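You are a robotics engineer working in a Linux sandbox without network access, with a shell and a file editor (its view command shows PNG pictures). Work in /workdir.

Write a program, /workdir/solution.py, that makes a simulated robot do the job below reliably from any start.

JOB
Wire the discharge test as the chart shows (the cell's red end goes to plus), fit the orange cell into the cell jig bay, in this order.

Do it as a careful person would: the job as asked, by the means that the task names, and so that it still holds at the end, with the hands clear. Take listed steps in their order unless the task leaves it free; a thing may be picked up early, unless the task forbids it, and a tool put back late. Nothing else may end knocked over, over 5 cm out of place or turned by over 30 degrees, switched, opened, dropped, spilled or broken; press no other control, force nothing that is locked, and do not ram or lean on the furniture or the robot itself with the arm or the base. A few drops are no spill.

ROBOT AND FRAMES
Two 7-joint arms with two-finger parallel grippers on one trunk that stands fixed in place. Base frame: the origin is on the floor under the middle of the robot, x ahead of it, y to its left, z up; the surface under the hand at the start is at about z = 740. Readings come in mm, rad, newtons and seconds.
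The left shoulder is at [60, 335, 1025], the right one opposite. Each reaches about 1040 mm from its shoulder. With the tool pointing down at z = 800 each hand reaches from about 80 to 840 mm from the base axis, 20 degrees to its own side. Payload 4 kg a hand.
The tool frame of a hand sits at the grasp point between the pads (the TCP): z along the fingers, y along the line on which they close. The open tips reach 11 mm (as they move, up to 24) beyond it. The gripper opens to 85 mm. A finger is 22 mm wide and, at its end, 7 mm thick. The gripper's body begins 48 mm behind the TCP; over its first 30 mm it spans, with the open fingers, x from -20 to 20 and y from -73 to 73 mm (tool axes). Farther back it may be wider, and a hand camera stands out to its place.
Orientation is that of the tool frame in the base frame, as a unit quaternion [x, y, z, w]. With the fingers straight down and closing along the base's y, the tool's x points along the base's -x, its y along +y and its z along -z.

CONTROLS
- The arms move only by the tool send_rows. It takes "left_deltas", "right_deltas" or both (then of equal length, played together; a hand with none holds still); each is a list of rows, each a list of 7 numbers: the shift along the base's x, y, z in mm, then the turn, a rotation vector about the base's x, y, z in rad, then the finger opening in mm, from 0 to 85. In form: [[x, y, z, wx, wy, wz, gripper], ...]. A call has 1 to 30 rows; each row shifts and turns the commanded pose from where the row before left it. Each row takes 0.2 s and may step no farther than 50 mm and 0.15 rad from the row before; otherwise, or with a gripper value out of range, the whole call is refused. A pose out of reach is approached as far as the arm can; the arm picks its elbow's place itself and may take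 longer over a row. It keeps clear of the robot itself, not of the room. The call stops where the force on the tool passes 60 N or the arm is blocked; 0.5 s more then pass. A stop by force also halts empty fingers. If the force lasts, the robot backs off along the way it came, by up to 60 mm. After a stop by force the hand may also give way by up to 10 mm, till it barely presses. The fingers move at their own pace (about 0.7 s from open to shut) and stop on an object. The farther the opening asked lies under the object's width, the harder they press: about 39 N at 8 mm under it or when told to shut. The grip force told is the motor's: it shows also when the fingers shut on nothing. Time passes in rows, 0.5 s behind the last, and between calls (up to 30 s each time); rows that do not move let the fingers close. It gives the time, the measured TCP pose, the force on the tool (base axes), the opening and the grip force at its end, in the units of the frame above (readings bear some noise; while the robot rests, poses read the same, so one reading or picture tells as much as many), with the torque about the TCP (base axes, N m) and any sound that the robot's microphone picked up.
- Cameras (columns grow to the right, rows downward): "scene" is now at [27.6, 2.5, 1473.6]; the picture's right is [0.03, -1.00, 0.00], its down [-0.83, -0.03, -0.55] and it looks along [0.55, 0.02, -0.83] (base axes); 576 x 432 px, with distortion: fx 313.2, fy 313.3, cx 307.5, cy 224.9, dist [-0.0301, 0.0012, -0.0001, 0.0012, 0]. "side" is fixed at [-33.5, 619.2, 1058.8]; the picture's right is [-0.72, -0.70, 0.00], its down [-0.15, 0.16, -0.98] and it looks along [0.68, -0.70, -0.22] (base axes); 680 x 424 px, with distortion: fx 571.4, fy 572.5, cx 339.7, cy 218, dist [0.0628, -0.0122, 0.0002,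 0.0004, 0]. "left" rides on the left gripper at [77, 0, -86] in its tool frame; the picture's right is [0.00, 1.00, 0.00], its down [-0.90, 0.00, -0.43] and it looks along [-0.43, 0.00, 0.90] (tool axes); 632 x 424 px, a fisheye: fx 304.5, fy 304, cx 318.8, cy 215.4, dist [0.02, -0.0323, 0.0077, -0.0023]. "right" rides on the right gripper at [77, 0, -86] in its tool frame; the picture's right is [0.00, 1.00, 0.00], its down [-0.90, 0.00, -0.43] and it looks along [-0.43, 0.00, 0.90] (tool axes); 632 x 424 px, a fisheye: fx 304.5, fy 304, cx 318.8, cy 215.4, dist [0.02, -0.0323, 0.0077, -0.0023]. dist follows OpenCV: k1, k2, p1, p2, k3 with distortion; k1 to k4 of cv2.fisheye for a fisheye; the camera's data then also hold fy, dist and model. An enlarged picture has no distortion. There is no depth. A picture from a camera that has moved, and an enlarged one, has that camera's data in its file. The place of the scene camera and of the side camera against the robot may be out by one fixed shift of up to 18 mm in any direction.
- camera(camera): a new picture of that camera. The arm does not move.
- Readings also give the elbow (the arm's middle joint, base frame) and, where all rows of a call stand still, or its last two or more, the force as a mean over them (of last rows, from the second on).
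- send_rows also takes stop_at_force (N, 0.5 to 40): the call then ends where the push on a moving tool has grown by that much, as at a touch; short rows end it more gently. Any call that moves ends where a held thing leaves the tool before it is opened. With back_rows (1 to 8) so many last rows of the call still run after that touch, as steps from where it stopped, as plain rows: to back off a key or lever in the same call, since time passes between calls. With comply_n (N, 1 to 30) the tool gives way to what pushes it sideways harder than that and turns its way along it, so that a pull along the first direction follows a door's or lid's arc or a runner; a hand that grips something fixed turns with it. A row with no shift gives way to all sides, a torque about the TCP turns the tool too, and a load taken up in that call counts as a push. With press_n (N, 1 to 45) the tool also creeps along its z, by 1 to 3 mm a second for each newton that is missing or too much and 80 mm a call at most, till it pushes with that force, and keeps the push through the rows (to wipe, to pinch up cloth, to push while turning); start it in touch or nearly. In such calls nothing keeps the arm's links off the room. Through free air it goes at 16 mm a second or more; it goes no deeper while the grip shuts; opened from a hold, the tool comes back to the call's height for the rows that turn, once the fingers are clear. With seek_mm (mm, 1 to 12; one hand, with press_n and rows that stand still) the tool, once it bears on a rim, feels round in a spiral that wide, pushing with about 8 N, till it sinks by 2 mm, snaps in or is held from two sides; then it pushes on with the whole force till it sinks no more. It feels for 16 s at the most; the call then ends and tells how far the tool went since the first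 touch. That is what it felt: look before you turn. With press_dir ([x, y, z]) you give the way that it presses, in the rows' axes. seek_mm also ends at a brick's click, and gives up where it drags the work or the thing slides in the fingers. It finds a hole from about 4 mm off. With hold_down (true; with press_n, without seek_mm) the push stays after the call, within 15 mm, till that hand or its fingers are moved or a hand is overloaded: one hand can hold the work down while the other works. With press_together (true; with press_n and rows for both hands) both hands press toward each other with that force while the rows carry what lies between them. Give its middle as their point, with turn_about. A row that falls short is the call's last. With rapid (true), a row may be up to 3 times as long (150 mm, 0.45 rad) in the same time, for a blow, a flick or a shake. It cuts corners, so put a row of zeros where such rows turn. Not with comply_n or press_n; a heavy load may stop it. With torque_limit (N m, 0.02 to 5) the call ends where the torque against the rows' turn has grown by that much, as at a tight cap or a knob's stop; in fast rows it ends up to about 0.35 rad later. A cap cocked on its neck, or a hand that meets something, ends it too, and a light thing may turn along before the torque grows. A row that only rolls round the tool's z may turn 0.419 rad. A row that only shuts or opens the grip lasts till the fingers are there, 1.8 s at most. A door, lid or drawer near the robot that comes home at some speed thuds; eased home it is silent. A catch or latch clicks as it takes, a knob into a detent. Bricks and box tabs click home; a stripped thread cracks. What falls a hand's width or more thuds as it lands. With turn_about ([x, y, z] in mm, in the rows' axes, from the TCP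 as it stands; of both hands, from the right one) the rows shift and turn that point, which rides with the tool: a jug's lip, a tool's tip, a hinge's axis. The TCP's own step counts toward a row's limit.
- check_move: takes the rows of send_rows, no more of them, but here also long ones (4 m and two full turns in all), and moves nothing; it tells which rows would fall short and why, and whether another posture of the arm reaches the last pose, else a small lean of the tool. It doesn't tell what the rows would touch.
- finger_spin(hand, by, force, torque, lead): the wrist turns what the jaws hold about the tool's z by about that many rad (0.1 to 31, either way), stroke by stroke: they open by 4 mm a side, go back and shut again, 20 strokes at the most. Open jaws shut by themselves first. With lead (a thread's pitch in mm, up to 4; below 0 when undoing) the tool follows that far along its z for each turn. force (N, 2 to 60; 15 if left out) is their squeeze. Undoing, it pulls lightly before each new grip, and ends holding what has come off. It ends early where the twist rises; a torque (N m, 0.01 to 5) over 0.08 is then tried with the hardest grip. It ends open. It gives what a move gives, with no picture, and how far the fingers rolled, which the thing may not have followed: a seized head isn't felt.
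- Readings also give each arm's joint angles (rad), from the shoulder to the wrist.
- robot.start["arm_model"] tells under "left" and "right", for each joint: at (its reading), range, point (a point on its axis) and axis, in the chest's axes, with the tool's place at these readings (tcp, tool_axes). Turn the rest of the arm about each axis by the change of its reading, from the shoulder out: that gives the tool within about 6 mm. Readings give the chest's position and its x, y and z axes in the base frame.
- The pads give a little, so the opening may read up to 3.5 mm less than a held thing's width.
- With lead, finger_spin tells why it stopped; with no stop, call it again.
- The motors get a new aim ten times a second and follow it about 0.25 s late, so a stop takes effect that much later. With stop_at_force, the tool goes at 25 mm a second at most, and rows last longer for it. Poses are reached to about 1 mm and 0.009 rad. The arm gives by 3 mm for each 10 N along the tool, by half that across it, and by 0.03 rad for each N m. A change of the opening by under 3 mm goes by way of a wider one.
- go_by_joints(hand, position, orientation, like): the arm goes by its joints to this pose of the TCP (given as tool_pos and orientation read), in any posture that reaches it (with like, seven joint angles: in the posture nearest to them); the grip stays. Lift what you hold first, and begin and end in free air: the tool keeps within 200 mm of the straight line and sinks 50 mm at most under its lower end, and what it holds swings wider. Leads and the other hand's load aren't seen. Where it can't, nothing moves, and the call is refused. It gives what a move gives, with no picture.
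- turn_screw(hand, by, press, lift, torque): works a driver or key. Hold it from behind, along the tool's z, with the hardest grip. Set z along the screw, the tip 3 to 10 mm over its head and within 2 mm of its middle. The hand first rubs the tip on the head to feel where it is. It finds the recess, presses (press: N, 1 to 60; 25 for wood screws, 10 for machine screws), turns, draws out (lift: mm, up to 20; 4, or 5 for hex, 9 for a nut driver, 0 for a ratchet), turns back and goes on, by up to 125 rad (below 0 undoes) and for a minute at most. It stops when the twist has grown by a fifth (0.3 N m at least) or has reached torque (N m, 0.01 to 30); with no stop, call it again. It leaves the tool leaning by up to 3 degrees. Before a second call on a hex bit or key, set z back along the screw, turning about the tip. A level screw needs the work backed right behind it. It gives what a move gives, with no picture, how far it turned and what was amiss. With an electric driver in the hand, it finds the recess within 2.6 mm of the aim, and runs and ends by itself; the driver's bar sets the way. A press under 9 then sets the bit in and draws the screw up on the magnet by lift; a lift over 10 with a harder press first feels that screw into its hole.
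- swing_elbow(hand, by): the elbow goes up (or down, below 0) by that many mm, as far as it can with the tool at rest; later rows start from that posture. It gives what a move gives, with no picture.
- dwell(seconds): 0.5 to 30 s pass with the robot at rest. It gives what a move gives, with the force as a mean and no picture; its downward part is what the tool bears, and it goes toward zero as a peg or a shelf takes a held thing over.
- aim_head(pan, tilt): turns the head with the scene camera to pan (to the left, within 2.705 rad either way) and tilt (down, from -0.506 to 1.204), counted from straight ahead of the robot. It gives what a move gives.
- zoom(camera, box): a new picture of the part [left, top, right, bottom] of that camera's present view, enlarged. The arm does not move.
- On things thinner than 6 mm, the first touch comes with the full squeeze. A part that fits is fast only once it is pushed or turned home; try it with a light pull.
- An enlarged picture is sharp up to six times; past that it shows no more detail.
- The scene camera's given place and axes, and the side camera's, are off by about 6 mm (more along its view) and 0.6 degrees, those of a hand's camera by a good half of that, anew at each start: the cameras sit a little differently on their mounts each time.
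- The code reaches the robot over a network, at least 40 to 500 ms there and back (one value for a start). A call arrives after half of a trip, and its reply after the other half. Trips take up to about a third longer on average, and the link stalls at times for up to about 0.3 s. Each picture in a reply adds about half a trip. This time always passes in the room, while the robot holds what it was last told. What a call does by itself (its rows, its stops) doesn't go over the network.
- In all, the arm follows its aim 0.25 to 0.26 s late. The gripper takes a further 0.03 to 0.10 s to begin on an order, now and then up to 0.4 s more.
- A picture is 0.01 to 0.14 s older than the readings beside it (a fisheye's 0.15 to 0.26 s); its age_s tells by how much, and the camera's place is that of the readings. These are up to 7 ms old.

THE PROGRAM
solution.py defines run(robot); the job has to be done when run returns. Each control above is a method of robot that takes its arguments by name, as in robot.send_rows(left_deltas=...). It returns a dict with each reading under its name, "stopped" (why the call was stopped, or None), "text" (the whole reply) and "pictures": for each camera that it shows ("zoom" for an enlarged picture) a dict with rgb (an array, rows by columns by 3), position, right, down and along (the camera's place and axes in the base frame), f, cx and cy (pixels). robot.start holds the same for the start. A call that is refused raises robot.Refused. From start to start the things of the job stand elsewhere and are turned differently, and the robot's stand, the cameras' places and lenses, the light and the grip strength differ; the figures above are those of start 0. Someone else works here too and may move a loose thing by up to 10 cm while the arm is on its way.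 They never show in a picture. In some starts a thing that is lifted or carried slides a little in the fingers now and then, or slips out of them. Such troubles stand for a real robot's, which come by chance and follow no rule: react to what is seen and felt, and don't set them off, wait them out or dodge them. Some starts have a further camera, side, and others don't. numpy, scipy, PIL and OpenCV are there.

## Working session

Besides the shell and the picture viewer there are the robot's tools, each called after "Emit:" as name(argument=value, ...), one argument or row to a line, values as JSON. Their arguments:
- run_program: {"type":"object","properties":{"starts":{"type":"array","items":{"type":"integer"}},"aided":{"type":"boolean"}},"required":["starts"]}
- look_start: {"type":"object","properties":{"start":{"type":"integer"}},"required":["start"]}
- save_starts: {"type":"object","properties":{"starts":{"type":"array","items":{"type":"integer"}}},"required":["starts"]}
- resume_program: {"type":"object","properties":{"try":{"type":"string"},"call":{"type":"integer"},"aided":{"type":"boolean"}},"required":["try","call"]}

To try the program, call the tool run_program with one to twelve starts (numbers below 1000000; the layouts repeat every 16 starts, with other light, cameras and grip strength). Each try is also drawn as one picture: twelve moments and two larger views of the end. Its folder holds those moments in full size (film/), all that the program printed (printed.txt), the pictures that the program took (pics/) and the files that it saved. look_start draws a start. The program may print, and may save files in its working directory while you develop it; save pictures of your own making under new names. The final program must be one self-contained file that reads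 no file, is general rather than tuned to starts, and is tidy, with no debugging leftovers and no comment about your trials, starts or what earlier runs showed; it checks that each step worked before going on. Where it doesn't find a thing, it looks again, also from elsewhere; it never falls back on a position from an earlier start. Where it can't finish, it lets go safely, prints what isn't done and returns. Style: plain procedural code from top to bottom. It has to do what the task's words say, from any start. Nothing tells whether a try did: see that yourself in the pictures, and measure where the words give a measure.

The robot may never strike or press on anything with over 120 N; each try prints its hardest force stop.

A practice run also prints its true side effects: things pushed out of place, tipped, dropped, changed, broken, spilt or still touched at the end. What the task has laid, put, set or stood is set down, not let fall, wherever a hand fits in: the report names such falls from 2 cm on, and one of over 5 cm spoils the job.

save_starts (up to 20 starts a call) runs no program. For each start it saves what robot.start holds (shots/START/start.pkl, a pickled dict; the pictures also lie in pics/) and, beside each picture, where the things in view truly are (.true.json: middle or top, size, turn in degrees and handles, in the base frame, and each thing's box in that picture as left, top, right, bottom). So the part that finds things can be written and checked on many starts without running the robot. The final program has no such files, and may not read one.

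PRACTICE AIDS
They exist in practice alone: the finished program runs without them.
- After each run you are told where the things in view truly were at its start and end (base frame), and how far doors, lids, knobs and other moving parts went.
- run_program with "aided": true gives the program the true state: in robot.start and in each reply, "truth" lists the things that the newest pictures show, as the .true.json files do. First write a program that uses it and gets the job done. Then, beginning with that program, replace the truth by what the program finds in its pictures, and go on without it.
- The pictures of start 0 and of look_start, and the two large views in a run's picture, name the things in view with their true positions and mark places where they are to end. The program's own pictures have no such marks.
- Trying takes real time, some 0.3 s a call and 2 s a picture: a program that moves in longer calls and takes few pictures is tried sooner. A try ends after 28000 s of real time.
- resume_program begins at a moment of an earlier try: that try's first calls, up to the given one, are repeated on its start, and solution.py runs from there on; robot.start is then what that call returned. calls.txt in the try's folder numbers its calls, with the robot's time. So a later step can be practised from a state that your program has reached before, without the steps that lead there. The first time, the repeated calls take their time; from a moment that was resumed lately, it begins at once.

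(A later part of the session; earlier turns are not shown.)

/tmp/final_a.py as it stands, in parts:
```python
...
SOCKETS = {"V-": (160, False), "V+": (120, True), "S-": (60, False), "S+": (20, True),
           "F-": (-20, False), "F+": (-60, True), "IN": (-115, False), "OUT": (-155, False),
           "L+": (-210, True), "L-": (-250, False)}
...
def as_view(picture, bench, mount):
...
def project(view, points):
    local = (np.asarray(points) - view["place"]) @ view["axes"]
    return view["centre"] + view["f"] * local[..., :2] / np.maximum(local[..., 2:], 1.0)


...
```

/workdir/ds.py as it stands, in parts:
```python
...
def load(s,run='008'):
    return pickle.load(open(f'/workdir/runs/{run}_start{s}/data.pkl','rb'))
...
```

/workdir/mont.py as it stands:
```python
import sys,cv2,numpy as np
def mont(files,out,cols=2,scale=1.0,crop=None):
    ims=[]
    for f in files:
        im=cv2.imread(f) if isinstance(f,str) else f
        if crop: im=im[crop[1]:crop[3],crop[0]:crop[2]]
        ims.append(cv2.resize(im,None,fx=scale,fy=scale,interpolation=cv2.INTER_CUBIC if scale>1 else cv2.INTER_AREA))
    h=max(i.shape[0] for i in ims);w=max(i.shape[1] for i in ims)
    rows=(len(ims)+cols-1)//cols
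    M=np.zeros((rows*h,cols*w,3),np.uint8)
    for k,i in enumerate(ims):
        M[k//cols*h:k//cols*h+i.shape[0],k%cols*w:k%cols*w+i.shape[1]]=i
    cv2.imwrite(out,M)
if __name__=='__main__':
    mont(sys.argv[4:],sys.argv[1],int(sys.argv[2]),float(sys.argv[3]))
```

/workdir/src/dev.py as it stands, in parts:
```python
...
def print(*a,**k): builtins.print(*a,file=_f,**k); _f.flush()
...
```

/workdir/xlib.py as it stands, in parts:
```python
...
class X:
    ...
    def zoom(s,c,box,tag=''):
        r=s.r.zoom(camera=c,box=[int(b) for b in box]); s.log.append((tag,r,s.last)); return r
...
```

Emit:
run_program(
  starts=[67,68,70,71,73,64,65,66,69,74,77,79],
)

```text
start 67: the program ran to its end; ended at 759 s after 430 calls; force stops 0; side effects: none; picture: runs/019_start67/film.png
truly, at the start (base frame, mm): green jumper lead middle [358.0, 181.0, 743.0]; green plug middle [447.0, 226.0, 746.0], turned -86.0 degrees; green plug middle [451.0, 176.0, 746.0], turned -86.0 degrees; yellow jumper lead middle [346.0, 70.0, 743.0]; yellow plug middle [440.0, 93.0, 746.0], turned -91.0 degrees; yellow plug middle [439.0, 43.0, 746.0], turned -91.0 degrees; black jumper lead middle [329.0, -21.0, 743.0]; black plug middle [426.0, -7.0, 746.0], turned -97.0 degrees; black plug middle [420.0, -57.0, 746.0], turned -97.0 degrees; red jumper lead middle [313.0, -148.0, 743.0]; red plug middle [409.0, -149.0, 746.0], turned -105.0 degrees; red plug middle [396.0, -197.0, 746.0], turned -105.0 degrees; white jumper lead middle [290.0, -293.0, 743.0]; white plug middle [381.0, -258.0, 746.0], turned -84.0 degrees; white plug middle [386.0, -307.0, 746.0], turned -84.0 degrees; orange cell middle [331.0, 235.0, 754.0], turned -104.0 degrees
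truly, at the end (base frame, mm): green jumper lead middle [402.0, 95.0, 764.0]; green plug middle [493.0, 148.0, 776.0], turned -90.0 degrees; green plug middle [493.0, 48.0, 776.0], turned -91.0 degrees; yellow jumper lead middle [402.0, 58.0, 762.0]; yellow plug middle [493.0, 108.0, 776.0], turned -90.0 degrees; yellow plug middle [493.0, 8.0, 776.0], turned -90.0 degrees; black jumper lead middle [401.0, -80.0, 763.0]; black plug middle [493.0, -32.0, 776.0], turned -90.0 degrees; black plug middle [493.0, -127.0, 776.0], turned -90.0 degrees; red jumper lead middle [407.0, -147.0, 766.0]; red plug middle [493.0, -72.0, 776.0], turned -90.0 degrees; red plug middle [493.0, -222.0, 776.0], turned -90.0 degrees; white jumper lead middle [401.0, -214.0, 767.0]; white plug middle [493.0, -167.0, 776.0], turned -90.0 degrees; white plug middle [493.0, -262.0, 776.0], turned -90.0 degrees; orange cell middle [541.0, -12.0, 817.0], turned -180.0 degrees

start 68: the program ran to its end; ended at 755 s after 443 calls; force stops 0; side effects: none; picture: runs/019_start68/film.png
truly, at the start (base frame, mm): green jumper lead middle [318.0, 182.0, 743.0]; green plug middle [413.0, 204.0, 746.0], turned -92.0 degrees; green plug middle [411.0, 154.0, 746.0], turned -92.0 degrees; yellow jumper lead middle [298.0, 70.0, 743.0]; yellow plug middle [383.0, 118.0, 746.0], turned -76.0 degrees; yellow plug middle [395.0, 69.0, 746.0], turned -76.0 degrees; black jumper lead middle [339.0, 18.0, 743.0]; black plug middle [438.0, 12.0, 746.0], turned -127.0 degrees; black plug middle [408.0, -28.0, 746.0], turned -127.0 degrees; red jumper lead middle [280.0, -83.0, 743.0]; red plug middle [377.0, -78.0, 746.0], turned -102.0 degrees; red plug middle [367.0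, -127.0, 746.0], turned -102.0 degrees; white jumper lead middle [357.0, -264.0, 743.0]; white plug middle [435.0, -211.0, 746.0], turned -66.0 degrees; white plug middle [456.0, -256.0, 746.0], turned -66.0 degrees; orange cell middle [403.0, 265.0, 754.0], turned -83.0 degrees
truly, at the end (base frame, mm): green jumper lead middle [403.0, 149.0, 761.0]; green plug middle [493.0, 198.0, 776.0], turned -90.0 degrees; green plug middle [493.0, 98.0, 776.0], turned -90.0 degrees; yellow jumper lead middle [401.0, 108.0, 765.0]; yellow plug middle [493.0, 158.0, 776.0], turned -90.0 degrees; yellow plug middle [493.0, 58.0, 776.0], turned -90.0 degrees; black jumper lead middle [408.0, -51.0, 763.0]; black plug middle [493.0, 18.0, 776.0], turned -90.0 degrees; black plug middle [493.0, -77.0, 776.0], turned -90.0 degrees; red jumper lead middle [407.0, -97.0, 767.0]; red plug middle [493.0, -22.0, 776.0], turned -90.0 degrees; red plug middle [493.0, -172.0, 776.0], turned -90.0 degrees; white jumper lead middle [401.0, -159.0, 767.0]; white plug middle [493.0, -117.0, 776.0], turned -90.0 degrees; white plug middle [493.0, -212.0, 776.0], turned -90.0 degrees; orange cell middle [539.0, 39.0, 817.0], turned 180.0 degrees

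start 70: the program ran to its end; ended at 926 s after 445 calls; force stops 0; side effects: none; picture: runs/019_start70/film.png
truly, at the start (base frame, mm): green jumper lead middle [387.0, 153.0, 743.0]; green plug middle [484.0, 151.0, 746.0], turned -107.0 degrees; green plug middle [470.0, 103.0, 746.0], turned -107.0 degrees; yellow jumper lead middle [391.0, 39.0, 743.0]; yellow plug middle [485.0, 64.0, 746.0], turned -90.0 degrees; yellow plug middle [485.0, 14.0, 746.0], turned -90.0 degrees; black jumper lead middle [350.0, -32.0, 743.0]; black plug middle [447.0, -28.0, 746.0], turned -102.0 degrees; black plug middle [437.0, -77.0, 746.0], turned -102.0 degrees; red jumper lead middle [403.0, -105.0, 743.0]; red plug middle [500.0, -99.0, 746.0], turned -104.0 degrees; red plug middle [489.0, -147.0, 746.0], turned -103.0 degrees; white jumper lead middle [352.0, -274.0, 743.0]; white plug middle [449.0, -269.0, 746.0], turned -102.0 degrees; white plug middle [438.0, -318.0, 746.0], turned -102.0 degrees; orange cell middle [368.0, 208.0, 754.0], turned -86.0 degrees
truly, at the end (base frame, mm): green jumper lead middle [451.0, 96.0, 765.0]; green plug middle [543.0, 148.0, 776.0], turned -90.0 degrees; green plug middle [543.0, 48.0, 776.0], turned -90.0 degrees; yellow jumper lead middle [452.0, 58.0, 763.0]; yellow plug middle [543.0, 108.0, 776.0], turned -90.0 degrees; yellow plug middle [543.0, 8.0, 776.0], turned -90.0 degrees; black jumper lead middle [453.0, -71.0, 760.0]; black plug middle [543.0, -32.0, 776.0], turned -90.0 degrees; black plug middle [543.0, -127.0, 776.0], turned -91.0 degrees; red jumper lead middle [457.0, -149.0, 765.0]; red plug middle [543.0, -72.0, 776.0], turned -90.0 degrees; red plug middle [543.0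, -222.0, 776.0], turned -90.0 degrees; white jumper lead middle [451.0, -214.0, 765.0]; white plug middle [543.0, -167.0, 776.0], turned -90.0 degrees; white plug middle [543.0, -262.0, 776.0], turned -90.0 degrees; orange cell middle [591.0, -12.0, 817.0], turned 180.0 degrees

start 71: the program ran to its end; ended at 763 s after 437 calls; force stops 0; side effects: none; picture: runs/019_start71/film.png
truly, at the start (base frame, mm): green jumper lead middle [281.0, 172.0, 743.0]; green plug middle [378.0, 166.0, 746.0], turned -108.0 degrees; green plug middle [364.0, 122.0, 746.0], turned -105.0 degrees; yellow jumper lead middle [349.0, 84.0, 743.0]; yellow plug middle [446.0, 90.0, 746.0], turned -99.0 degrees; yellow plug middle [435.0, 41.0, 746.0], turned -102.0 degrees; black jumper lead middle [348.0, -34.0, 743.0]; black plug middle [440.0, -3.0, 746.0], turned -86.0 degrees; black plug middle [443.0, -53.0, 746.0], turned -86.0 degrees; red jumper lead middle [344.0, -162.0, 743.0]; red plug middle [440.0, -149.0, 746.0], turned -97.0 degrees; red plug middle [433.0, -199.0, 746.0], turned -97.0 degrees; white jumper lead middle [293.0, -290.0, 743.0]; white plug middle [360.0, -220.0, 746.0], turned -58.0 degrees; white plug middle [386.0, -262.0, 746.0], turned -58.0 degrees; orange cell middle [373.0, 221.0, 754.0], turned -91.0 degrees
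truly, at the end (base frame, mm): green jumper lead middle [401.0, 102.0, 764.0]; green plug middle [493.0, 148.0, 776.0], turned -90.0 degrees; green plug middle [493.0, 48.0, 776.0], turned -91.0 degrees; yellow jumper lead middle [402.0, 58.0, 762.0]; yellow plug middle [493.0, 108.0, 776.0], turned -90.0 degrees; yellow plug middle [493.0, 8.0, 776.0], turned -90.0 degrees; black jumper lead middle [401.0, -80.0, 763.0]; black plug middle [493.0, -32.0, 776.0], turned -90.0 degrees; black plug middle [493.0, -127.0, 776.0], turned -90.0 degrees; red jumper lead middle [407.0, -147.0, 766.0]; red plug middle [493.0, -72.0, 776.0], turned -90.0 degrees; red plug middle [493.0, -222.0, 776.0], turned -90.0 degrees; white jumper lead middle [401.0, -215.0, 767.0]; white plug middle [493.0, -167.0, 776.0], turned -90.0 degrees; white plug middle [493.0, -262.0, 776.0], turned -90.0 degrees; orange cell middle [541.0, -13.0, 817.0], turned 180.0 degrees

start 73: the program ran to its end; ended at 719 s after 426 calls; force stops 0; side effects: none; picture: runs/019_start73/film.png
truly, at the start (base frame, mm): green jumper lead middle [303.0, 100.0, 743.0]; green plug middle [373.0, 168.0, 746.0], turned -61.0 degrees; green plug middle [398.0, 124.0, 746.0], turned -61.0 degrees; yellow jumper lead middle [317.0, 23.0, 743.0]; yellow plug middle [411.0, 48.0, 746.0], turned -90.0 degrees; yellow plug middle [411.0, -2.0, 746.0], turned -90.0 degrees; black jumper lead middle [351.0, -55.0, 743.0]; black plug middle [448.0, -50.0, 746.0], turned -102.0 degrees; black plug middle [438.0, -99.0, 746.0], turned -102.0 degrees; red jumper lead middle [359.0, -208.0, 743.0]; red plug middle [436.0, -149.0, 746.0], turned -67.0 degrees; red plug middle [455.0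, -195.0, 746.0], turned -67.0 degrees; white jumper lead middle [281.0, -245.0, 743.0]; white plug middle [374.0, -222.0, 747.0], turned -91.0 degrees; white plug middle [376.0, -271.0, 746.0], turned -90.0 degrees; orange cell middle [502.0, 223.0, 754.0], turned -73.0 degrees
truly, at the end (base frame, mm): green jumper lead middle [402.0, 99.0, 762.0]; green plug middle [493.0, 148.0, 776.0], turned -90.0 degrees; green plug middle [493.0, 48.0, 776.0], turned -90.0 degrees; yellow jumper lead middle [401.0, 58.0, 766.0]; yellow plug middle [493.0, 108.0, 776.0], turned -90.0 degrees; yellow plug middle [493.0, 8.0, 776.0], turned -90.0 degrees; black jumper lead middle [401.0, -80.0, 763.0]; black plug middle [493.0, -32.0, 776.0], turned -90.0 degrees; black plug middle [493.0, -127.0, 776.0], turned -90.0 degrees; red jumper lead middle [406.0, -147.0, 768.0]; red plug middle [493.0, -72.0, 776.0], turned -90.0 degrees; red plug middle [493.0, -222.0, 776.0], turned -90.0 degrees; white jumper lead middle [401.0, -215.0, 765.0]; white plug middle [493.0, -167.0, 776.0], turned -90.0 degrees; white plug middle [493.0, -262.0, 776.0], turned -90.0 degrees; orange cell middle [541.0, -12.0, 817.0], turned 180.0 degrees

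start 64: the program ran to its end; ended at 824 s after 453 calls; force stops 0; side effects: none; picture: runs/019_start64/film.png
truly, at the start (base frame, mm): green jumper lead middle [391.0, 186.0, 743.0]; green plug middle [487.0, 205.0, 746.0], turned -94.0 degrees; green plug middle [484.0, 155.0, 746.0], turned -93.0 degrees; yellow jumper lead middle [456.0, 118.0, 743.0]; yellow plug middle [553.0, 103.0, 746.0], turned -116.0 degrees; yellow plug middle [531.0, 58.0, 746.0], turned -116.0 degrees; black jumper lead middle [409.0, -54.0, 743.0]; black plug middle [483.0, 9.0, 746.0], turned -65.0 degrees; black plug middle [504.0, -36.0, 746.0], turned -65.0 degrees; red jumper lead middle [435.0, -124.0, 743.0]; red plug middle [526.0, -91.0, 746.0], turned -85.0 degrees; red plug middle [530.0, -141.0, 746.0], turned -85.0 degrees; white jumper lead middle [452.0, -256.0, 743.0]; white plug middle [531.0, -200.0, 746.0], turned -69.0 degrees; white plug middle [549.0, -246.0, 746.0], turned -69.0 degrees; orange cell middle [540.0, 271.0, 754.0], turned -109.0 degrees
truly, at the end (base frame, mm): green jumper lead middle [502.0, 145.0, 764.0]; green plug middle [593.0, 198.0, 776.0], turned -90.0 degrees; green plug middle [593.0, 98.0, 776.0], turned -90.0 degrees; yellow jumper lead middle [502.0, 106.0, 763.0]; yellow plug middle [593.0, 158.0, 776.0], turned -90.0 degrees; yellow plug middle [593.0, 58.0, 776.0], turned -90.0 degrees; black jumper lead middle [501.0, -29.0, 763.0]; black plug middle [593.0, 18.0, 776.0], turned -90.0 degrees; black plug middle [593.0, -77.0, 776.0], turned -90.0 degrees; red jumper lead middle [507.0, -96.0, 766.0]; red plug middle [593.0, -22.0, 776.0], turned -90.0 degrees; red plug middle [593.0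, -172.0, 776.0], turned -90.0 degrees; white jumper lead middle [501.0, -164.0, 767.0]; white plug middle [593.0, -117.0, 776.0], turned -90.0 degrees; white plug middle [593.0, -212.0, 776.0], turned -90.0 degrees; orange cell middle [641.0, 38.0, 817.0], turned -180.0 degrees

start 65: the program ran to its end; ended at 908 s after 447 calls; force stops 0; side effects: none; picture: runs/019_start65/film.png
truly, at the start (base frame, mm): green jumper lead middle [331.0, 204.0, 743.0]; green plug middle [428.0, 211.0, 746.0], turned -101.0 degrees; green plug middle [419.0, 162.0, 746.0], turned -100.0 degrees; yellow jumper lead middle [308.0, 40.0, 743.0]; yellow plug middle [380.0, 105.0, 746.0], turned -62.0 degrees; yellow plug middle [403.0, 61.0, 746.0], turned -62.0 degrees; black jumper lead middle [330.0, -26.0, 746.0]; black plug middle [423.0, -3.0, 746.0], turned -88.0 degrees; black plug middle [424.0, -53.0, 746.0], turned -88.0 degrees; red jumper lead middle [263.0, -65.0, 743.0]; red plug middle [360.0, -68.0, 746.0], turned -106.0 degrees; red plug middle [346.0, -116.0, 746.0], turned -106.0 degrees; white jumper lead middle [335.0, -185.0, 743.0]; white plug middle [432.0, -179.0, 746.0], turned -101.0 degrees; white plug middle [422.0, -228.0, 746.0], turned -101.0 degrees; orange cell middle [474.0, 284.0, 754.0], turned -74.0 degrees
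truly, at the end (base frame, mm): green jumper lead middle [401.0, 148.0, 764.0]; green plug middle [493.0, 198.0, 776.0], turned -90.0 degrees; green plug middle [493.0, 98.0, 776.0], turned -90.0 degrees; yellow jumper lead middle [401.0, 108.0, 766.0]; yellow plug middle [493.0, 158.0, 776.0], turned -90.0 degrees; yellow plug middle [493.0, 58.0, 776.0], turned -90.0 degrees; black jumper lead middle [401.0, -27.0, 767.0]; black plug middle [493.0, 18.0, 776.0], turned -90.0 degrees; black plug middle [493.0, -77.0, 776.0], turned -90.0 degrees; red jumper lead middle [407.0, -95.0, 763.0]; red plug middle [493.0, -22.0, 776.0], turned -90.0 degrees; red plug middle [493.0, -172.0, 776.0], turned -91.0 degrees; white jumper lead middle [401.0, -164.0, 765.0]; white plug middle [493.0, -117.0, 776.0], turned -90.0 degrees; white plug middle [493.0, -212.0, 776.0], turned -90.0 degrees; orange cell middle [539.0, 38.0, 817.0], turned 180.0 degrees

start 66: the program ran to its end; ended at 797 s after 451 calls; force stops 0; side effects: none; picture: runs/019_start66/film.png
truly, at the start (base frame, mm): green jumper lead middle [384.0, 187.0, 743.0]; green plug middle [480.0, 195.0, 746.0], turned -100.0 degrees; green plug middle [472.0, 146.0, 746.0], turned -100.0 degrees; yellow jumper lead middle [451.0, 117.0, 743.0]; yellow plug middle [550.0, 129.0, 746.0], turned -103.0 degrees; yellow plug middle [539.0, 80.0, 746.0], turned -103.0 degrees; black jumper lead middle [414.0, -49.0, 743.0]; black plug middle [495.0, 7.0, 746.0], turned -69.0 degrees; black plug middle [510.0, -40.0, 746.0], turned -70.0 degrees; red jumper lead middle [434.0, -67.0, 744.0]; red plug middle [528.0, -88.0, 746.0], turned -118.0 degrees; red plug middle [505.0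, -133.0, 746.0], turned -117.0 degrees; white jumper lead middle [358.0, -178.0, 742.0]; white plug middle [455.0, -181.0, 746.0], turned -107.0 degrees; white plug middle [440.0, -229.0, 746.0], turned -107.0 degrees; orange cell middle [529.0, 275.0, 754.0], turned -98.0 degrees
truly, at the end (base frame, mm): green jumper lead middle [501.0, 148.0, 766.0]; green plug middle [593.0, 198.0, 776.0], turned -90.0 degrees; green plug middle [593.0, 98.0, 776.0], turned -91.0 degrees; yellow jumper lead middle [502.0, 102.0, 764.0]; yellow plug middle [593.0, 158.0, 776.0], turned -90.0 degrees; yellow plug middle [593.0, 58.0, 776.0], turned -90.0 degrees; black jumper lead middle [502.0, -26.0, 761.0]; black plug middle [593.0, 18.0, 776.0], turned -90.0 degrees; black plug middle [593.0, -77.0, 776.0], turned -91.0 degrees; red jumper lead middle [507.0, -98.0, 765.0]; red plug middle [593.0, -22.0, 776.0], turned -89.0 degrees; red plug middle [593.0, -172.0, 776.0], turned -90.0 degrees; white jumper lead middle [501.0, -165.0, 766.0]; white plug middle [593.0, -117.0, 776.0], turned -90.0 degrees; white plug middle [593.0, -212.0, 776.0], turned -90.0 degrees; orange cell middle [641.0, 37.0, 817.0], turned -180.0 degrees

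start 69: the program ran to its end; ended at 907 s after 444 calls; force stops 0; side effects: none; picture: runs/019_start69/film.png
truly, at the start (base frame, mm): green jumper lead middle [331.0, 153.0, 743.0]; green plug middle [416.0, 199.0, 746.0], turned -76.0 degrees; green plug middle [428.0, 151.0, 746.0], turned -76.0 degrees; yellow jumper lead middle [366.0, 89.0, 743.0]; yellow plug middle [462.0, 104.0, 746.0], turned -96.0 degrees; yellow plug middle [457.0, 54.0, 746.0], turned -96.0 degrees; black jumper lead middle [412.0, 1.0, 743.0]; black plug middle [509.0, 9.0, 746.0], turned -100.0 degrees; black plug middle [500.0, -40.0, 746.0], turned -100.0 degrees; red jumper lead middle [320.0, -70.0, 743.0]; red plug middle [417.0, -72.0, 746.0], turned -106.0 degrees; red plug middle [403.0, -120.0, 746.0], turned -106.0 degrees; white jumper lead middle [408.0, -132.0, 743.0]; white plug middle [505.0, -125.0, 746.0], turned -101.0 degrees; white plug middle [496.0, -174.0, 746.0], turned -101.0 degrees; orange cell middle [393.0, 256.0, 754.0], turned -79.0 degrees
truly, at the end (base frame, mm): green jumper lead middle [458.0, 144.0, 764.0]; green plug middle [543.0, 198.0, 776.0], turned -90.0 degrees; green plug middle [543.0, 98.0, 776.0], turned -90.0 degrees; yellow jumper lead middle [451.0, 108.0, 765.0]; yellow plug middle [543.0, 158.0, 776.0], turned -90.0 degrees; yellow plug middle [543.0, 58.0, 776.0], turned -90.0 degrees; black jumper lead middle [451.0, -29.0, 763.0]; black plug middle [543.0, 18.0, 776.0], turned -90.0 degrees; black plug middle [543.0, -77.0, 776.0], turned -90.0 degrees; red jumper lead middle [457.0, -90.0, 766.0]; red plug middle [543.0, -22.0, 776.0], turned -90.0 degrees; red plug middle [542.0,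 -172.0, 776.0], turned -90.0 degrees; white jumper lead middle [452.0, -164.0, 762.0]; white plug middle [543.0, -117.0, 776.0], turned -90.0 degrees; white plug middle [543.0, -212.0, 776.0], turned -90.0 degrees; orange cell middle [591.0, 37.0, 817.0], turned -180.0 degrees

start 74: the program ran to its end; ended at 846 s after 443 calls; force stops 0; side effects: none; picture: runs/019_start74/film.png
truly, at the start (base frame, mm): green jumper lead middle [341.0, 143.0, 743.0]; green plug middle [437.0, 160.0, 746.0], turned -95.0 degrees; green plug middle [433.0, 110.0, 746.0], turned -95.0 degrees; yellow jumper lead middle [292.0, 17.0, 743.0]; yellow plug middle [386.0, 42.0, 746.0], turned -90.0 degrees; yellow plug middle [386.0, -8.0, 746.0], turned -90.0 degrees; black jumper lead middle [354.0, -73.0, 743.0]; black plug middle [447.0, -54.0, 746.0], turned -89.0 degrees; black plug middle [449.0, -104.0, 746.0], turned -89.0 degrees; red jumper lead middle [271.0, -121.0, 743.0]; red plug middle [367.0, -108.0, 746.0], turned -97.0 degrees; red plug middle [360.0, -158.0, 746.0], turned -97.0 degrees; white jumper lead middle [327.0, -314.0, 743.0]; white plug middle [412.0, -267.0, 746.0], turned -75.0 degrees; white plug middle [425.0, -315.0, 746.0], turned -75.0 degrees; orange cell middle [378.0, 230.0, 754.0], turned -62.0 degrees
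truly, at the end (base frame, mm): green jumper lead middle [402.0, 98.0, 762.0]; green plug middle [493.0, 148.0, 776.0], turned -90.0 degrees; green plug middle [493.0, 48.0, 776.0], turned -90.0 degrees; yellow jumper lead middle [401.0, 58.0, 765.0]; yellow plug middle [493.0, 108.0, 776.0], turned -90.0 degrees; yellow plug middle [493.0, 8.0, 776.0], turned -90.0 degrees; black jumper lead middle [402.0, -74.0, 763.0]; black plug middle [493.0, -32.0, 776.0], turned -90.0 degrees; black plug middle [493.0, -127.0, 776.0], turned -90.0 degrees; red jumper lead middle [407.0, -147.0, 766.0]; red plug middle [493.0, -72.0, 776.0], turned -90.0 degrees; red plug middle [493.0, -222.0, 776.0], turned -90.0 degrees; white jumper lead middle [401.0, -213.0, 767.0]; white plug middle [493.0, -167.0, 776.0], turned -90.0 degrees; white plug middle [493.0, -262.0, 776.0], turned -90.0 degrees; orange cell middle [541.0, -13.0, 817.0], turned -180.0 degrees

start 77: the program ran to its end; ended at 744 s after 448 calls; force stops 0; side effects: none; picture: runs/019_start77/film.png
truly, at the start (base frame, mm): green jumper lead middle [387.0, 169.0, 743.0]; green plug middle [468.0, 224.0, 746.0], turned -71.0 degrees; green plug middle [484.0, 177.0, 746.0], turned -71.0 degrees; yellow jumper lead middle [339.0, 80.0, 743.0]; yellow plug middle [434.0, 96.0, 746.0], turned -95.0 degrees; yellow plug middle [430.0, 46.0, 746.0], turned -95.0 degrees; black jumper lead middle [409.0, -47.0, 743.0]; black plug middle [489.0, 7.0, 746.0], turned -71.0 degrees; black plug middle [506.0, -40.0, 746.0], turned -71.0 degrees; red jumper lead middle [384.0, -145.0, 743.0]; red plug middle [469.0, -98.0, 746.0], turned -76.0 degrees; red plug middle [481.0, -147.0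, 746.0], turned -76.0 degrees; white jumper lead middle [330.0, -218.0, 743.0]; white plug middle [418.0, -177.0, 746.0], turned -80.0 degrees; white plug middle [427.0, -227.0, 746.0], turned -80.0 degrees; orange cell middle [445.0, 289.0, 754.0], turned -64.0 degrees
truly, at the end (base frame, mm): green jumper lead middle [451.0, 148.0, 764.0]; green plug middle [543.0, 198.0, 776.0], turned -90.0 degrees; green plug middle [543.0, 98.0, 776.0], turned -90.0 degrees; yellow jumper lead middle [451.0, 108.0, 765.0]; yellow plug middle [543.0, 158.0, 776.0], turned -90.0 degrees; yellow plug middle [543.0, 58.0, 776.0], turned -90.0 degrees; black jumper lead middle [452.0, -30.0, 761.0]; black plug middle [543.0, 18.0, 776.0], turned -90.0 degrees; black plug middle [543.0, -77.0, 776.0], turned -90.0 degrees; red jumper lead middle [457.0, -97.0, 765.0]; red plug middle [543.0, -22.0, 776.0], turned -90.0 degrees; red plug middle [543.0, -172.0, 776.0], turned -90.0 degrees; white jumper lead middle [451.0, -165.0, 766.0]; white plug middle [543.0, -117.0, 776.0], turned -90.0 degrees; white plug middle [543.0, -212.0, 776.0], turned -89.0 degrees; orange cell middle [591.0, 37.0, 817.0], turned -180.0 degrees

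start 79: the program ran to its end; ended at 764 s after 424 calls; force stops 0; side effects: none; picture: runs/019_start79/film.png
truly, at the start (base frame, mm): green jumper lead middle [299.0, 164.0, 743.0]; green plug middle [396.0, 157.0, 746.0], turned -109.0 degrees; green plug middle [379.0, 109.0, 746.0], turned -109.0 degrees; yellow jumper lead middle [311.0, 29.0, 744.0]; yellow plug middle [403.0, 64.0, 746.0], turned -85.0 degrees; yellow plug middle [406.0, 10.0, 746.0], turned -85.0 degrees; black jumper lead middle [360.0, -34.0, 743.0]; black plug middle [457.0, -40.0, 746.0], turned -108.0 degrees; black plug middle [442.0, -87.0, 746.0], turned -108.0 degrees; red jumper lead middle [273.0, -151.0, 743.0]; red plug middle [368.0, -138.0, 746.0], turned -97.0 degrees; red plug middle [362.0, -188.0, 746.0], turned -97.0 degrees; white jumper lead middle [299.0, -225.0, 743.0]; white plug middle [396.0, -232.0, 746.0], turned -109.0 degrees; white plug middle [380.0, -279.0, 746.0], turned -109.0 degrees; orange cell middle [423.0, 234.0, 754.0], turned -72.0 degrees
truly, at the end (base frame, mm): green jumper lead middle [404.0, 98.0, 762.0]; green plug middle [493.0, 148.0, 776.0], turned -90.0 degrees; green plug middle [491.0, 48.0, 776.0], turned -90.0 degrees; yellow jumper lead middle [401.0, 58.0, 765.0]; yellow plug middle [493.0, 108.0, 776.0], turned -90.0 degrees; yellow plug middle [493.0, 8.0, 776.0], turned -90.0 degrees; black jumper lead middle [402.0, -80.0, 761.0]; black plug middle [493.0, -32.0, 776.0], turned -90.0 degrees; black plug middle [493.0, -127.0, 776.0], turned -90.0 degrees; red jumper lead middle [407.0, -147.0, 765.0]; red plug middle [493.0, -72.0, 776.0], turned -90.0 degrees; red plug middle [493.0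, -222.0, 776.0], turned -90.0 degrees; white jumper lead middle [401.0, -215.0, 766.0]; white plug middle [493.0, -167.0, 776.0], turned -90.0 degrees; white plug middle [493.0, -262.0, 776.0], turned -90.0 degrees; orange cell middle [539.0, -13.0, 817.0], turned -180.0 degrees
```

View /workdir/runs/019_start79/film.png

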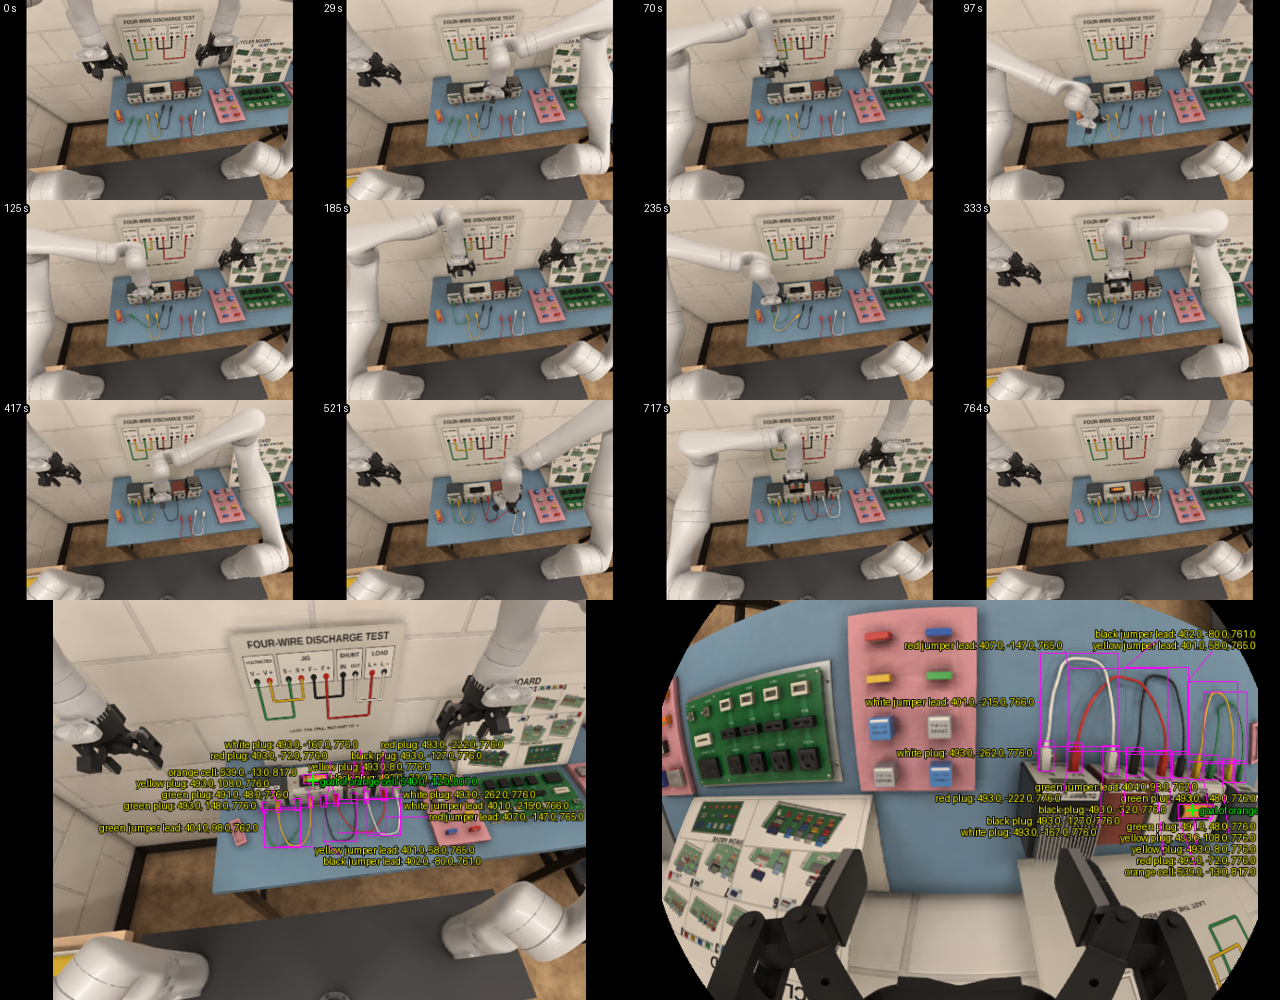

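```bash
cd /workdir; cat runs/019_*/printed.txt | head; cat lib.py | head -60; awk '{printf "%s:%s%s ", $1,$2,($4=="zoom"?"z":"")}' runs/019_start79/calls.txt | cut -c1-2500
```

```text
import glob,pickle,sys
exec(''.join(open(f).read() for f in sorted(glob.glob('/workdir/src/[0-9]*.py'))))
from mont import mont
np.set_printoptions(precision=1,suppress=True,linewidth=170)
def bgr(v): return v['rgb'][...,::-1].copy()
1:3.0 2:4.6 3:7.6 4:7.7z 5:10.5 6:10.6z 7:13.7 8:13.9z 9:15.0 10:17.5 11:17.7z 12:18.8 13:21.6 14:21.8z 15:25.0 16:25.2z 17:26.2 18:28.9 19:29.1z 20:31.6 21:31.8z 22:33.0 23:36.1 24:36.2z 25:38.3 26:41.6 27:41.7z 28:44.8 29:45.0z 30:46.0 31:48.6 32:48.8z 33:49.9 34:52.8 35:53.0z 36:56.1 37:56.3z 38:57.4 39:60.2 40:60.4z 41:62.9 42:63.1z 43:64.3 44:67.4 45:67.6z 46:69.8 47:70.0z 48:73.3 49:73.5z 50:78.6 51:78.8z 52:81.6 53:81.8z 54:84.3 55:84.5z 56:90.3 57:91.5 58:94.2 59:95.1 60:97.0 61:98.1 62:99.0 63:100.1 64:103.2 65:104.1 66:109.2 67:111.3 68:112.2 69:113.1 70:114.0 71:114.8 72:117.8 73:121.4 74:123.0 75:124.4 76:125.3 77:127.2 78:127.4z 79:130.5 80:130.7z 81:135.7 82:135.9z 83:138.7 84:138.9z 85:141.8 86:142.0z 87:147.8 88:149.0 89:151.5 90:152.4 91:153.2 92:155.2 93:156.2 94:157.1 95:158.2 96:161.3 97:162.2 98:164.7 99:166.8 100:167.7 101:168.6 102:169.5 103:170.3 104:174.2 105:177.1 106:178.1 107:179.6 108:180.7 109:182.6 110:182.8z 111:185.4 112:185.6z 113:188.4 114:188.6z 115:193.0 116:193.2z 117:195.7 118:195.9z 119:198.8 120:198.9z 121:208.9 122:210.1 123:213.1 124:214.0 125:216.7 126:218.0 127:219.3 128:220.2 129:223.9 130:227.0 131:227.9 132:234.4 133:236.5 134:237.4 135:238.3 136:239.2 137:240.1 138:243.7 139:246.7 140:247.8 141:249.3 142:250.4 143:252.3 144:252.5z 145:255.3 146:255.5z 147:260.3 148:263.8 149:264.0z 150:266.7 151:266.9z 152:269.7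 153:269.9z 154:276.5 155:277.6 156:280.1 157:282.0 158:283.1 159:284.0 160:285.1 161:287.9 162:288.8 163:291.9 164:294.0 165:294.9 166:295.8 167:296.7 168:297.6 169:301.3 170:304.3 171:305.4 172:306.9 173:307.9 174:311.2 175:314.3 176:314.5z 177:318.3 178:322.2 179:322.4z 180:325.4 181:325.6z 182:330.1 183:330.3z 184:333.1 185:333.3z 186:336.2 187:336.4z 188:342.4 189:343.6 190:346.2 191:347.1 192:347.9 193:348.8 194:350.5 195:351.6 196:352.5 197:353.6 198:356.7 199:357.6 200:360.3 201:362.5 202:363.4 203:367.2 204:370.2 205:371.5 206:373.0 207:373.9 208:375.8 209:375.9z 210:378.7 211:378.9z 212:383.4 213:383.6z 214:386.2 215:386.4z 216:389.0 217:389.3z 218:394.8 219:395.9 220:398.4 221:399.3 222:400.1 223:401.9 224:403.1 225:404.0 226:405.1 227:408.2 228:409.1 229:410.6 230:412.7 231:413.6 232:417.2 233:420.4 234:421.6 235:423.1 236:424.3 237:426.2 238:426.4z 239:429.1 240:429.2z 241:432.0 242:432.2z 243:437.2 244:437.4z 245:440.2 246:440.4z 247:443.2 248:443.3z 249:449.8 250:450.9 251:453.6 252:454.5 253:456.2 254:457.3 255:458.2 256:459.3 257:462.4 258:463.3 259:468.6 260:470.7 261:471.6 262:472.5
```

```bash
cd /workdir && cat > solution.py <<'E'
def run(robot):
    print([l for l in robot.start['text'].split('\n') if l.startswith(('heard','stopped','clock','left_tool','left_ft','left_grip','left_finger','the left'))])
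E
```

```text
(no output)
```

Emit:
resume_program(
  try="019_start79",
  call=73,
)

```text
start 79: the program ran to its end; ended at 120 s after 0 calls; force stops 0; side effects: test plug green b is still touched; picture: runs/020_start79/film.png
truly, at the start (base frame, mm): green jumper lead middle [299.0, 164.0, 743.0]; green plug middle [396.0, 157.0, 746.0], turned -109.0 degrees; green plug middle [379.0, 109.0, 746.0], turned -109.0 degrees; yellow jumper lead middle [311.0, 29.0, 744.0]; yellow plug middle [403.0, 64.0, 746.0], turned -85.0 degrees; yellow plug middle [406.0, 10.0, 746.0], turned -85.0 degrees; black jumper lead middle [360.0, -34.0, 743.0]; black plug middle [457.0, -40.0, 746.0], turned -108.0 degrees; black plug middle [442.0, -87.0, 746.0], turned -108.0 degrees; red jumper lead middle [273.0, -151.0, 743.0]; red plug middle [368.0, -138.0, 746.0], turned -97.0 degrees; red plug middle [362.0, -188.0, 746.0], turned -97.0 degrees; white jumper lead middle [299.0, -225.0, 743.0]; white plug middle [396.0, -232.0, 746.0], turned -109.0 degrees; white plug middle [380.0, -279.0, 746.0], turned -109.0 degrees; orange cell middle [423.0, 234.0, 754.0], turned -72.0 degrees
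truly, at the end (base frame, mm): green jumper lead middle [379.0, 63.0, 754.0]; green plug middle [417.0, 162.0, 746.0], turned -40.0 degrees; green plug middle [493.0, 48.0, 775.0], turned -90.0 degrees; yellow jumper lead middle [311.0, 29.0, 744.0]; yellow plug middle [403.0, 64.0, 746.0], turned -85.0 degrees; yellow plug middle [406.0, 10.0, 746.0], turned -85.0 degrees; black jumper lead middle [360.0, -34.0, 743.0]; black plug middle [457.0, -40.0, 746.0], turned -108.0 degrees; black plug middle [442.0, -87.0, 746.0], turned -108.0 degrees; red jumper lead middle [273.0, -151.0, 743.0]; red plug middle [368.0, -138.0, 746.0], turned -97.0 degrees; red plug middle [362.0, -188.0, 746.0], turned -97.0 degrees; white jumper lead middle [299.0, -225.0, 743.0]; white plug middle [396.0, -232.0, 746.0], turned -109.0 degrees; white plug middle [380.0, -279.0, 746.0], turned -109.0 degrees; orange cell middle [423.0, 234.0, 754.0], turned -72.0 degrees
['clock: 120.2', 'left_tool_pos: [478.8, 48.3, 798.8]', 'left_ft_force: [-1.3, -0.6, -3.6]', 'left_grip_width: 11.9', 'left_finger_force: 26.6', 'heard: snap', "stopped in row 17 (left hand): the force on the tool changed by as much as was asked; the commanded pose now lies on the row's line, as far along as the tool got"]
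```

Emit:
resume_program(
  try="019_start79",
  call=110,
)

```text
start 79: the program ran to its end; ended at 181 s after 0 calls; force stops 0; side effects: none; picture: runs/021_start79/film.png
truly, at the start (base frame, mm): green jumper lead middle [299.0, 164.0, 743.0]; green plug middle [396.0, 157.0, 746.0], turned -109.0 degrees; green plug middle [379.0, 109.0, 746.0], turned -109.0 degrees; yellow jumper lead middle [311.0, 29.0, 744.0]; yellow plug middle [403.0, 64.0, 746.0], turned -85.0 degrees; yellow plug middle [406.0, 10.0, 746.0], turned -85.0 degrees; black jumper lead middle [360.0, -34.0, 743.0]; black plug middle [457.0, -40.0, 746.0], turned -108.0 degrees; black plug middle [442.0, -87.0, 746.0], turned -108.0 degrees; red jumper lead middle [273.0, -151.0, 743.0]; red plug middle [368.0, -138.0, 746.0], turned -97.0 degrees; red plug middle [362.0, -188.0, 746.0], turned -97.0 degrees; white jumper lead middle [299.0, -225.0, 743.0]; white plug middle [396.0, -232.0, 746.0], turned -109.0 degrees; white plug middle [380.0, -279.0, 746.0], turned -109.0 degrees; orange cell middle [423.0, 234.0, 754.0], turned -72.0 degrees
truly, at the end (base frame, mm): green jumper lead middle [401.0, 98.0, 764.0]; green plug middle [493.0, 148.0, 776.0], turned -90.0 degrees; green plug middle [493.0, 48.0, 776.0], turned -90.0 degrees; yellow jumper lead middle [311.0, 29.0, 744.0]; yellow plug middle [403.0, 64.0, 746.0], turned -85.0 degrees; yellow plug middle [406.0, 10.0, 746.0], turned -85.0 degrees; black jumper lead middle [360.0, -34.0, 743.0]; black plug middle [457.0, -40.0, 746.0], turned -108.0 degrees; black plug middle [442.0, -87.0, 746.0], turned -108.0 degrees; red jumper lead middle [273.0, -151.0, 743.0]; red plug middle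 [368.0, -138.0, 746.0], turned -97.0 degrees; red plug middle [362.0, -188.0, 746.0], turned -97.0 degrees; white jumper lead middle [299.0, -225.0, 743.0]; white plug middle [396.0, -232.0, 746.0], turned -109.0 degrees; white plug middle [380.0, -279.0, 746.0], turned -109.0 degrees; orange cell middle [423.0, 234.0, 754.0], turned -72.0 degrees
[]
```

Emit:
resume_program(
  try="019_start79",
  call=132,
)

```text
start 79: the program ran to its end; ended at 232 s after 0 calls; force stops 0; side effects: test plug yellow a is still touched; picture: runs/022_start79/film.png
truly, at the start (base frame, mm): green jumper lead middle [299.0, 164.0, 743.0]; green plug middle [396.0, 157.0, 746.0], turned -109.0 degrees; green plug middle [379.0, 109.0, 746.0], turned -109.0 degrees; yellow jumper lead middle [311.0, 29.0, 744.0]; yellow plug middle [403.0, 64.0, 746.0], turned -85.0 degrees; yellow plug middle [406.0, 10.0, 746.0], turned -85.0 degrees; black jumper lead middle [360.0, -34.0, 743.0]; black plug middle [457.0, -40.0, 746.0], turned -108.0 degrees; black plug middle [442.0, -87.0, 746.0], turned -108.0 degrees; red jumper lead middle [273.0, -151.0, 743.0]; red plug middle [368.0, -138.0, 746.0], turned -97.0 degrees; red plug middle [362.0, -188.0, 746.0], turned -97.0 degrees; white jumper lead middle [299.0, -225.0, 743.0]; white plug middle [396.0, -232.0, 746.0], turned -109.0 degrees; white plug middle [380.0, -279.0, 746.0], turned -109.0 degrees; orange cell middle [423.0, 234.0, 754.0], turned -72.0 degrees
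truly, at the end (base frame, mm): green jumper lead middle [405.0, 97.0, 762.0]; green plug middle [493.0, 148.0, 776.0], turned -90.0 degrees; green plug middle [493.0, 48.0, 776.0], turned -90.0 degrees; yellow jumper lead middle [355.0, 104.0, 769.0]; yellow plug middle [464.0, 107.0, 807.0], turned -90.0 degrees; yellow plug middle [383.0, 2.0, 748.0], turned -144.0 degrees; black jumper lead middle [360.0, -34.0, 743.0]; black plug middle [457.0, -40.0, 746.0], turned -108.0 degrees; black plug middle [442.0, -87.0, 746.0], turned -108.0 degrees; red jumper lead middle [273.0, -151.0, 743.0]; red plug middle [368.0, -138.0, 746.0], turned -97.0 degrees; red plug middle [362.0, -188.0, 746.0], turned -97.0 degrees; white jumper lead middle [299.0, -225.0, 743.0]; white plug middle [396.0, -232.0, 746.0], turned -109.0 degrees; white plug middle [380.0, -279.0, 746.0], turned -109.0 degrees; orange cell middle [423.0, 234.0, 754.0], turned -72.0 degrees
['clock: 231.9', 'left_tool_pos: [450.4, 107.7, 830.4]', 'left_ft_force: [-0.6, -1.0, -0.5]', 'left_grip_width: 11.9', 'left_finger_force: 26.6']
```

Emit:
resume_program(
  try="019_start79",
  call=144,
)

```text
start 79: the program ran to its end; ended at 250 s after 0 calls; force stops 0; side effects: none; picture: runs/023_start79/film.png
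truly, at the start (base frame, mm): green jumper lead middle [299.0, 164.0, 743.0]; green plug middle [396.0, 157.0, 746.0], turned -109.0 degrees; green plug middle [379.0, 109.0, 746.0], turned -109.0 degrees; yellow jumper lead middle [311.0, 29.0, 744.0]; yellow plug middle [403.0, 64.0, 746.0], turned -85.0 degrees; yellow plug middle [406.0, 10.0, 746.0], turned -85.0 degrees; black jumper lead middle [360.0, -34.0, 743.0]; black plug middle [457.0, -40.0, 746.0], turned -108.0 degrees; black plug middle [442.0, -87.0, 746.0], turned -108.0 degrees; red jumper lead middle [273.0, -151.0, 743.0]; red plug middle [368.0, -138.0, 746.0], turned -97.0 degrees; red plug middle [362.0, -188.0, 746.0], turned -97.0 degrees; white jumper lead middle [299.0, -225.0, 743.0]; white plug middle [396.0, -232.0, 746.0], turned -109.0 degrees; white plug middle [380.0, -279.0, 746.0], turned -109.0 degrees; orange cell middle [423.0, 234.0, 754.0], turned -72.0 degrees
truly, at the end (base frame, mm): green jumper lead middle [405.0, 97.0, 762.0]; green plug middle [493.0, 148.0, 776.0], turned -90.0 degrees; green plug middle [493.0, 48.0, 776.0], turned -90.0 degrees; yellow jumper lead middle [374.0, 105.0, 754.0]; yellow plug middle [493.0, 108.0, 776.0], turned -90.0 degrees; yellow plug middle [389.0, 0.0, 746.0], turned -147.0 degrees; black jumper lead middle [360.0, -34.0, 743.0]; black plug middle [457.0, -40.0, 746.0], turned -108.0 degrees; black plug middle [442.0, -87.0, 746.0], turned -108.0 degrees; red jumper lead middle [273.0, -151.0, 743.0]; red plug middle [368.0, -138.0, 746.0], turned -97.0 degrees; red plug middle [362.0, -188.0, 746.0], turned -97.0 degrees; white jumper lead middle [299.0, -225.0, 743.0]; white plug middle [396.0, -232.0, 746.0], turned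 -109.0 degrees; white plug middle [380.0, -279.0, 746.0], turned -109.0 degrees; orange cell middle [423.0, 234.0, 754.0], turned -72.0 degrees
[]
```

```bash
cd /workdir && ls runs/019_start79/pics/*zoom.png | tail -32 | xargs -n1 basename | tr '\n' ' '; python3 - <<'E'
import json,glob
for f in sorted(glob.glob('/workdir/runs/019_start79/pics/*zoom.json')):
    d=json.load(open(f)); p=d['position']
    if 485<p[0]<510 and p[1]>20: print(f[-13:],p)
E
```

```text
318_zoom.png 320_zoom.png 340_zoom.png 342_zoom.png 344_zoom.png 347_zoom.png 349_zoom.png 351_zoom.png 375_zoom.png 377_zoom.png 379_zoom.png 381_zoom.png 384_zoom.png 404_zoom.png 407_zoom.png 409_zoom.png 412_zoom.png 414_zoom.png 416_zoom.png 420_zoom.png 422_zoom.png 424_zoom.png 426_zoom.png 450_zoom.png 452_zoom.png 458_zoom.png 460_zoom.png 462_zoom.png 464_zoom.png 468_zoom.png 470_zoom.png 472_zoom.png 057_zoom.json [499.6, 97.4, 994.8]
096_zoom.json [499.0, 96.6, 996.5]
133_zoom.json [497.7, 97.9, 996.0]
136_zoom.json [500.1, 57.3, 998.1]
173_zoom.json [497.6, 57.3, 998.0]
209_zoom.json [498.3, 57.3, 996.7]
407_zoom.json [498.5, 97.9, 996.6]
409_zoom.json [497.7, 57.6, 998.1]
450_zoom.json [499.0, 43.5, 996.3]
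458_zoom.json [499.2, 43.1, 997.6]
462_zoom.json [500.0, 97.5, 997.8]
464_zoom.json [498.3, 56.8, 997.6]
```

```bash
cd /workdir && cat > c16.py <<'E'
from lib import *
import json
run=sys.argv[1]; o=np.array(eval(sys.argv[2]),float); sock=sys.argv[3]; tiles=[]
for n in sys.argv[4:]:
    d=json.load(open(f'runs/{run}/pics/{n}_zoom.json')); d['rgb']=cv2.imread(f'runs/{run}/pics/{n}_zoom.png')
    v=as_view(d,(o,np.eye(3)),np.zeros(6))
    x,y=np.meshgrid(np.arange(15,-70,-0.15),np.arange(22,-22,-0.15),indexing='ij')
    px=project(v,np.stack([x,y+SOCKETS[sock][0],0*x+42],-1)).astype(np.float32)
    t=cv2.remap(d['rgb'],px[...,0],px[...,1],cv2.INTER_CUBIC); cv2.putText(t,n,(5,20),0,0.7,(0,0,255),2); tiles.append(t)
cv2.imwrite('v/a.png',np.hstack(tiles))
E
python3 c16.py 019_start79 "[500,-12,740]" S- 133 173 209 407 462
```

```text
(no output)
```

View /workdir/v/a.png

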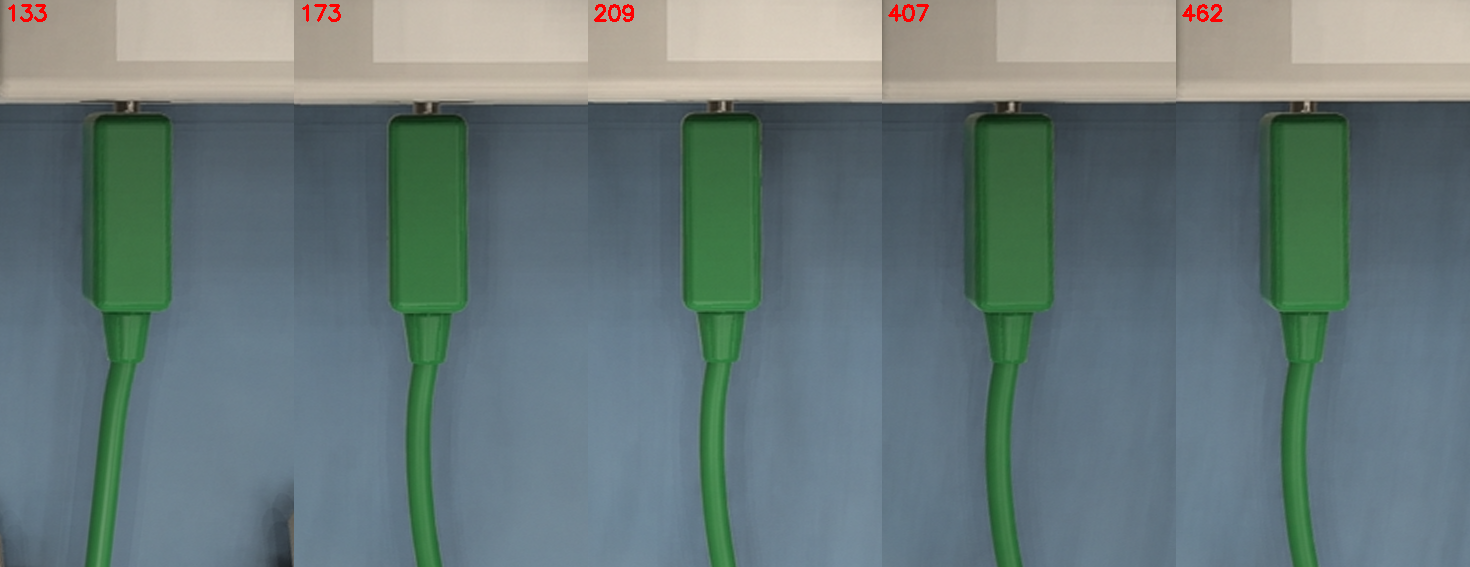

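```bash
cd /workdir && python3 c16.py 019_start79 "[500,-12,740]" S- 096 133 && cp v/a.png v/b.png && python3 c16.py 019_start79 "[500,-12,740]" V- 133 462 && python3 -c "
import cv2,numpy as np
cv2.imwrite('v/a.png',np.hstack([cv2.imread('v/b.png'),cv2.imread('v/a.png')])[:300])"; cat runs/01[123]_*/out.txt | grep gaps | grep -oP "(float64\(|: )\K-?\d+\.\d" | sort -n | uniq -c
```

```text
     22 -1.0
    421 -0.5
    751 0.0
     65 0.5
      1 1.0
      1 1.5
      4 2.5
      1 3.5
```

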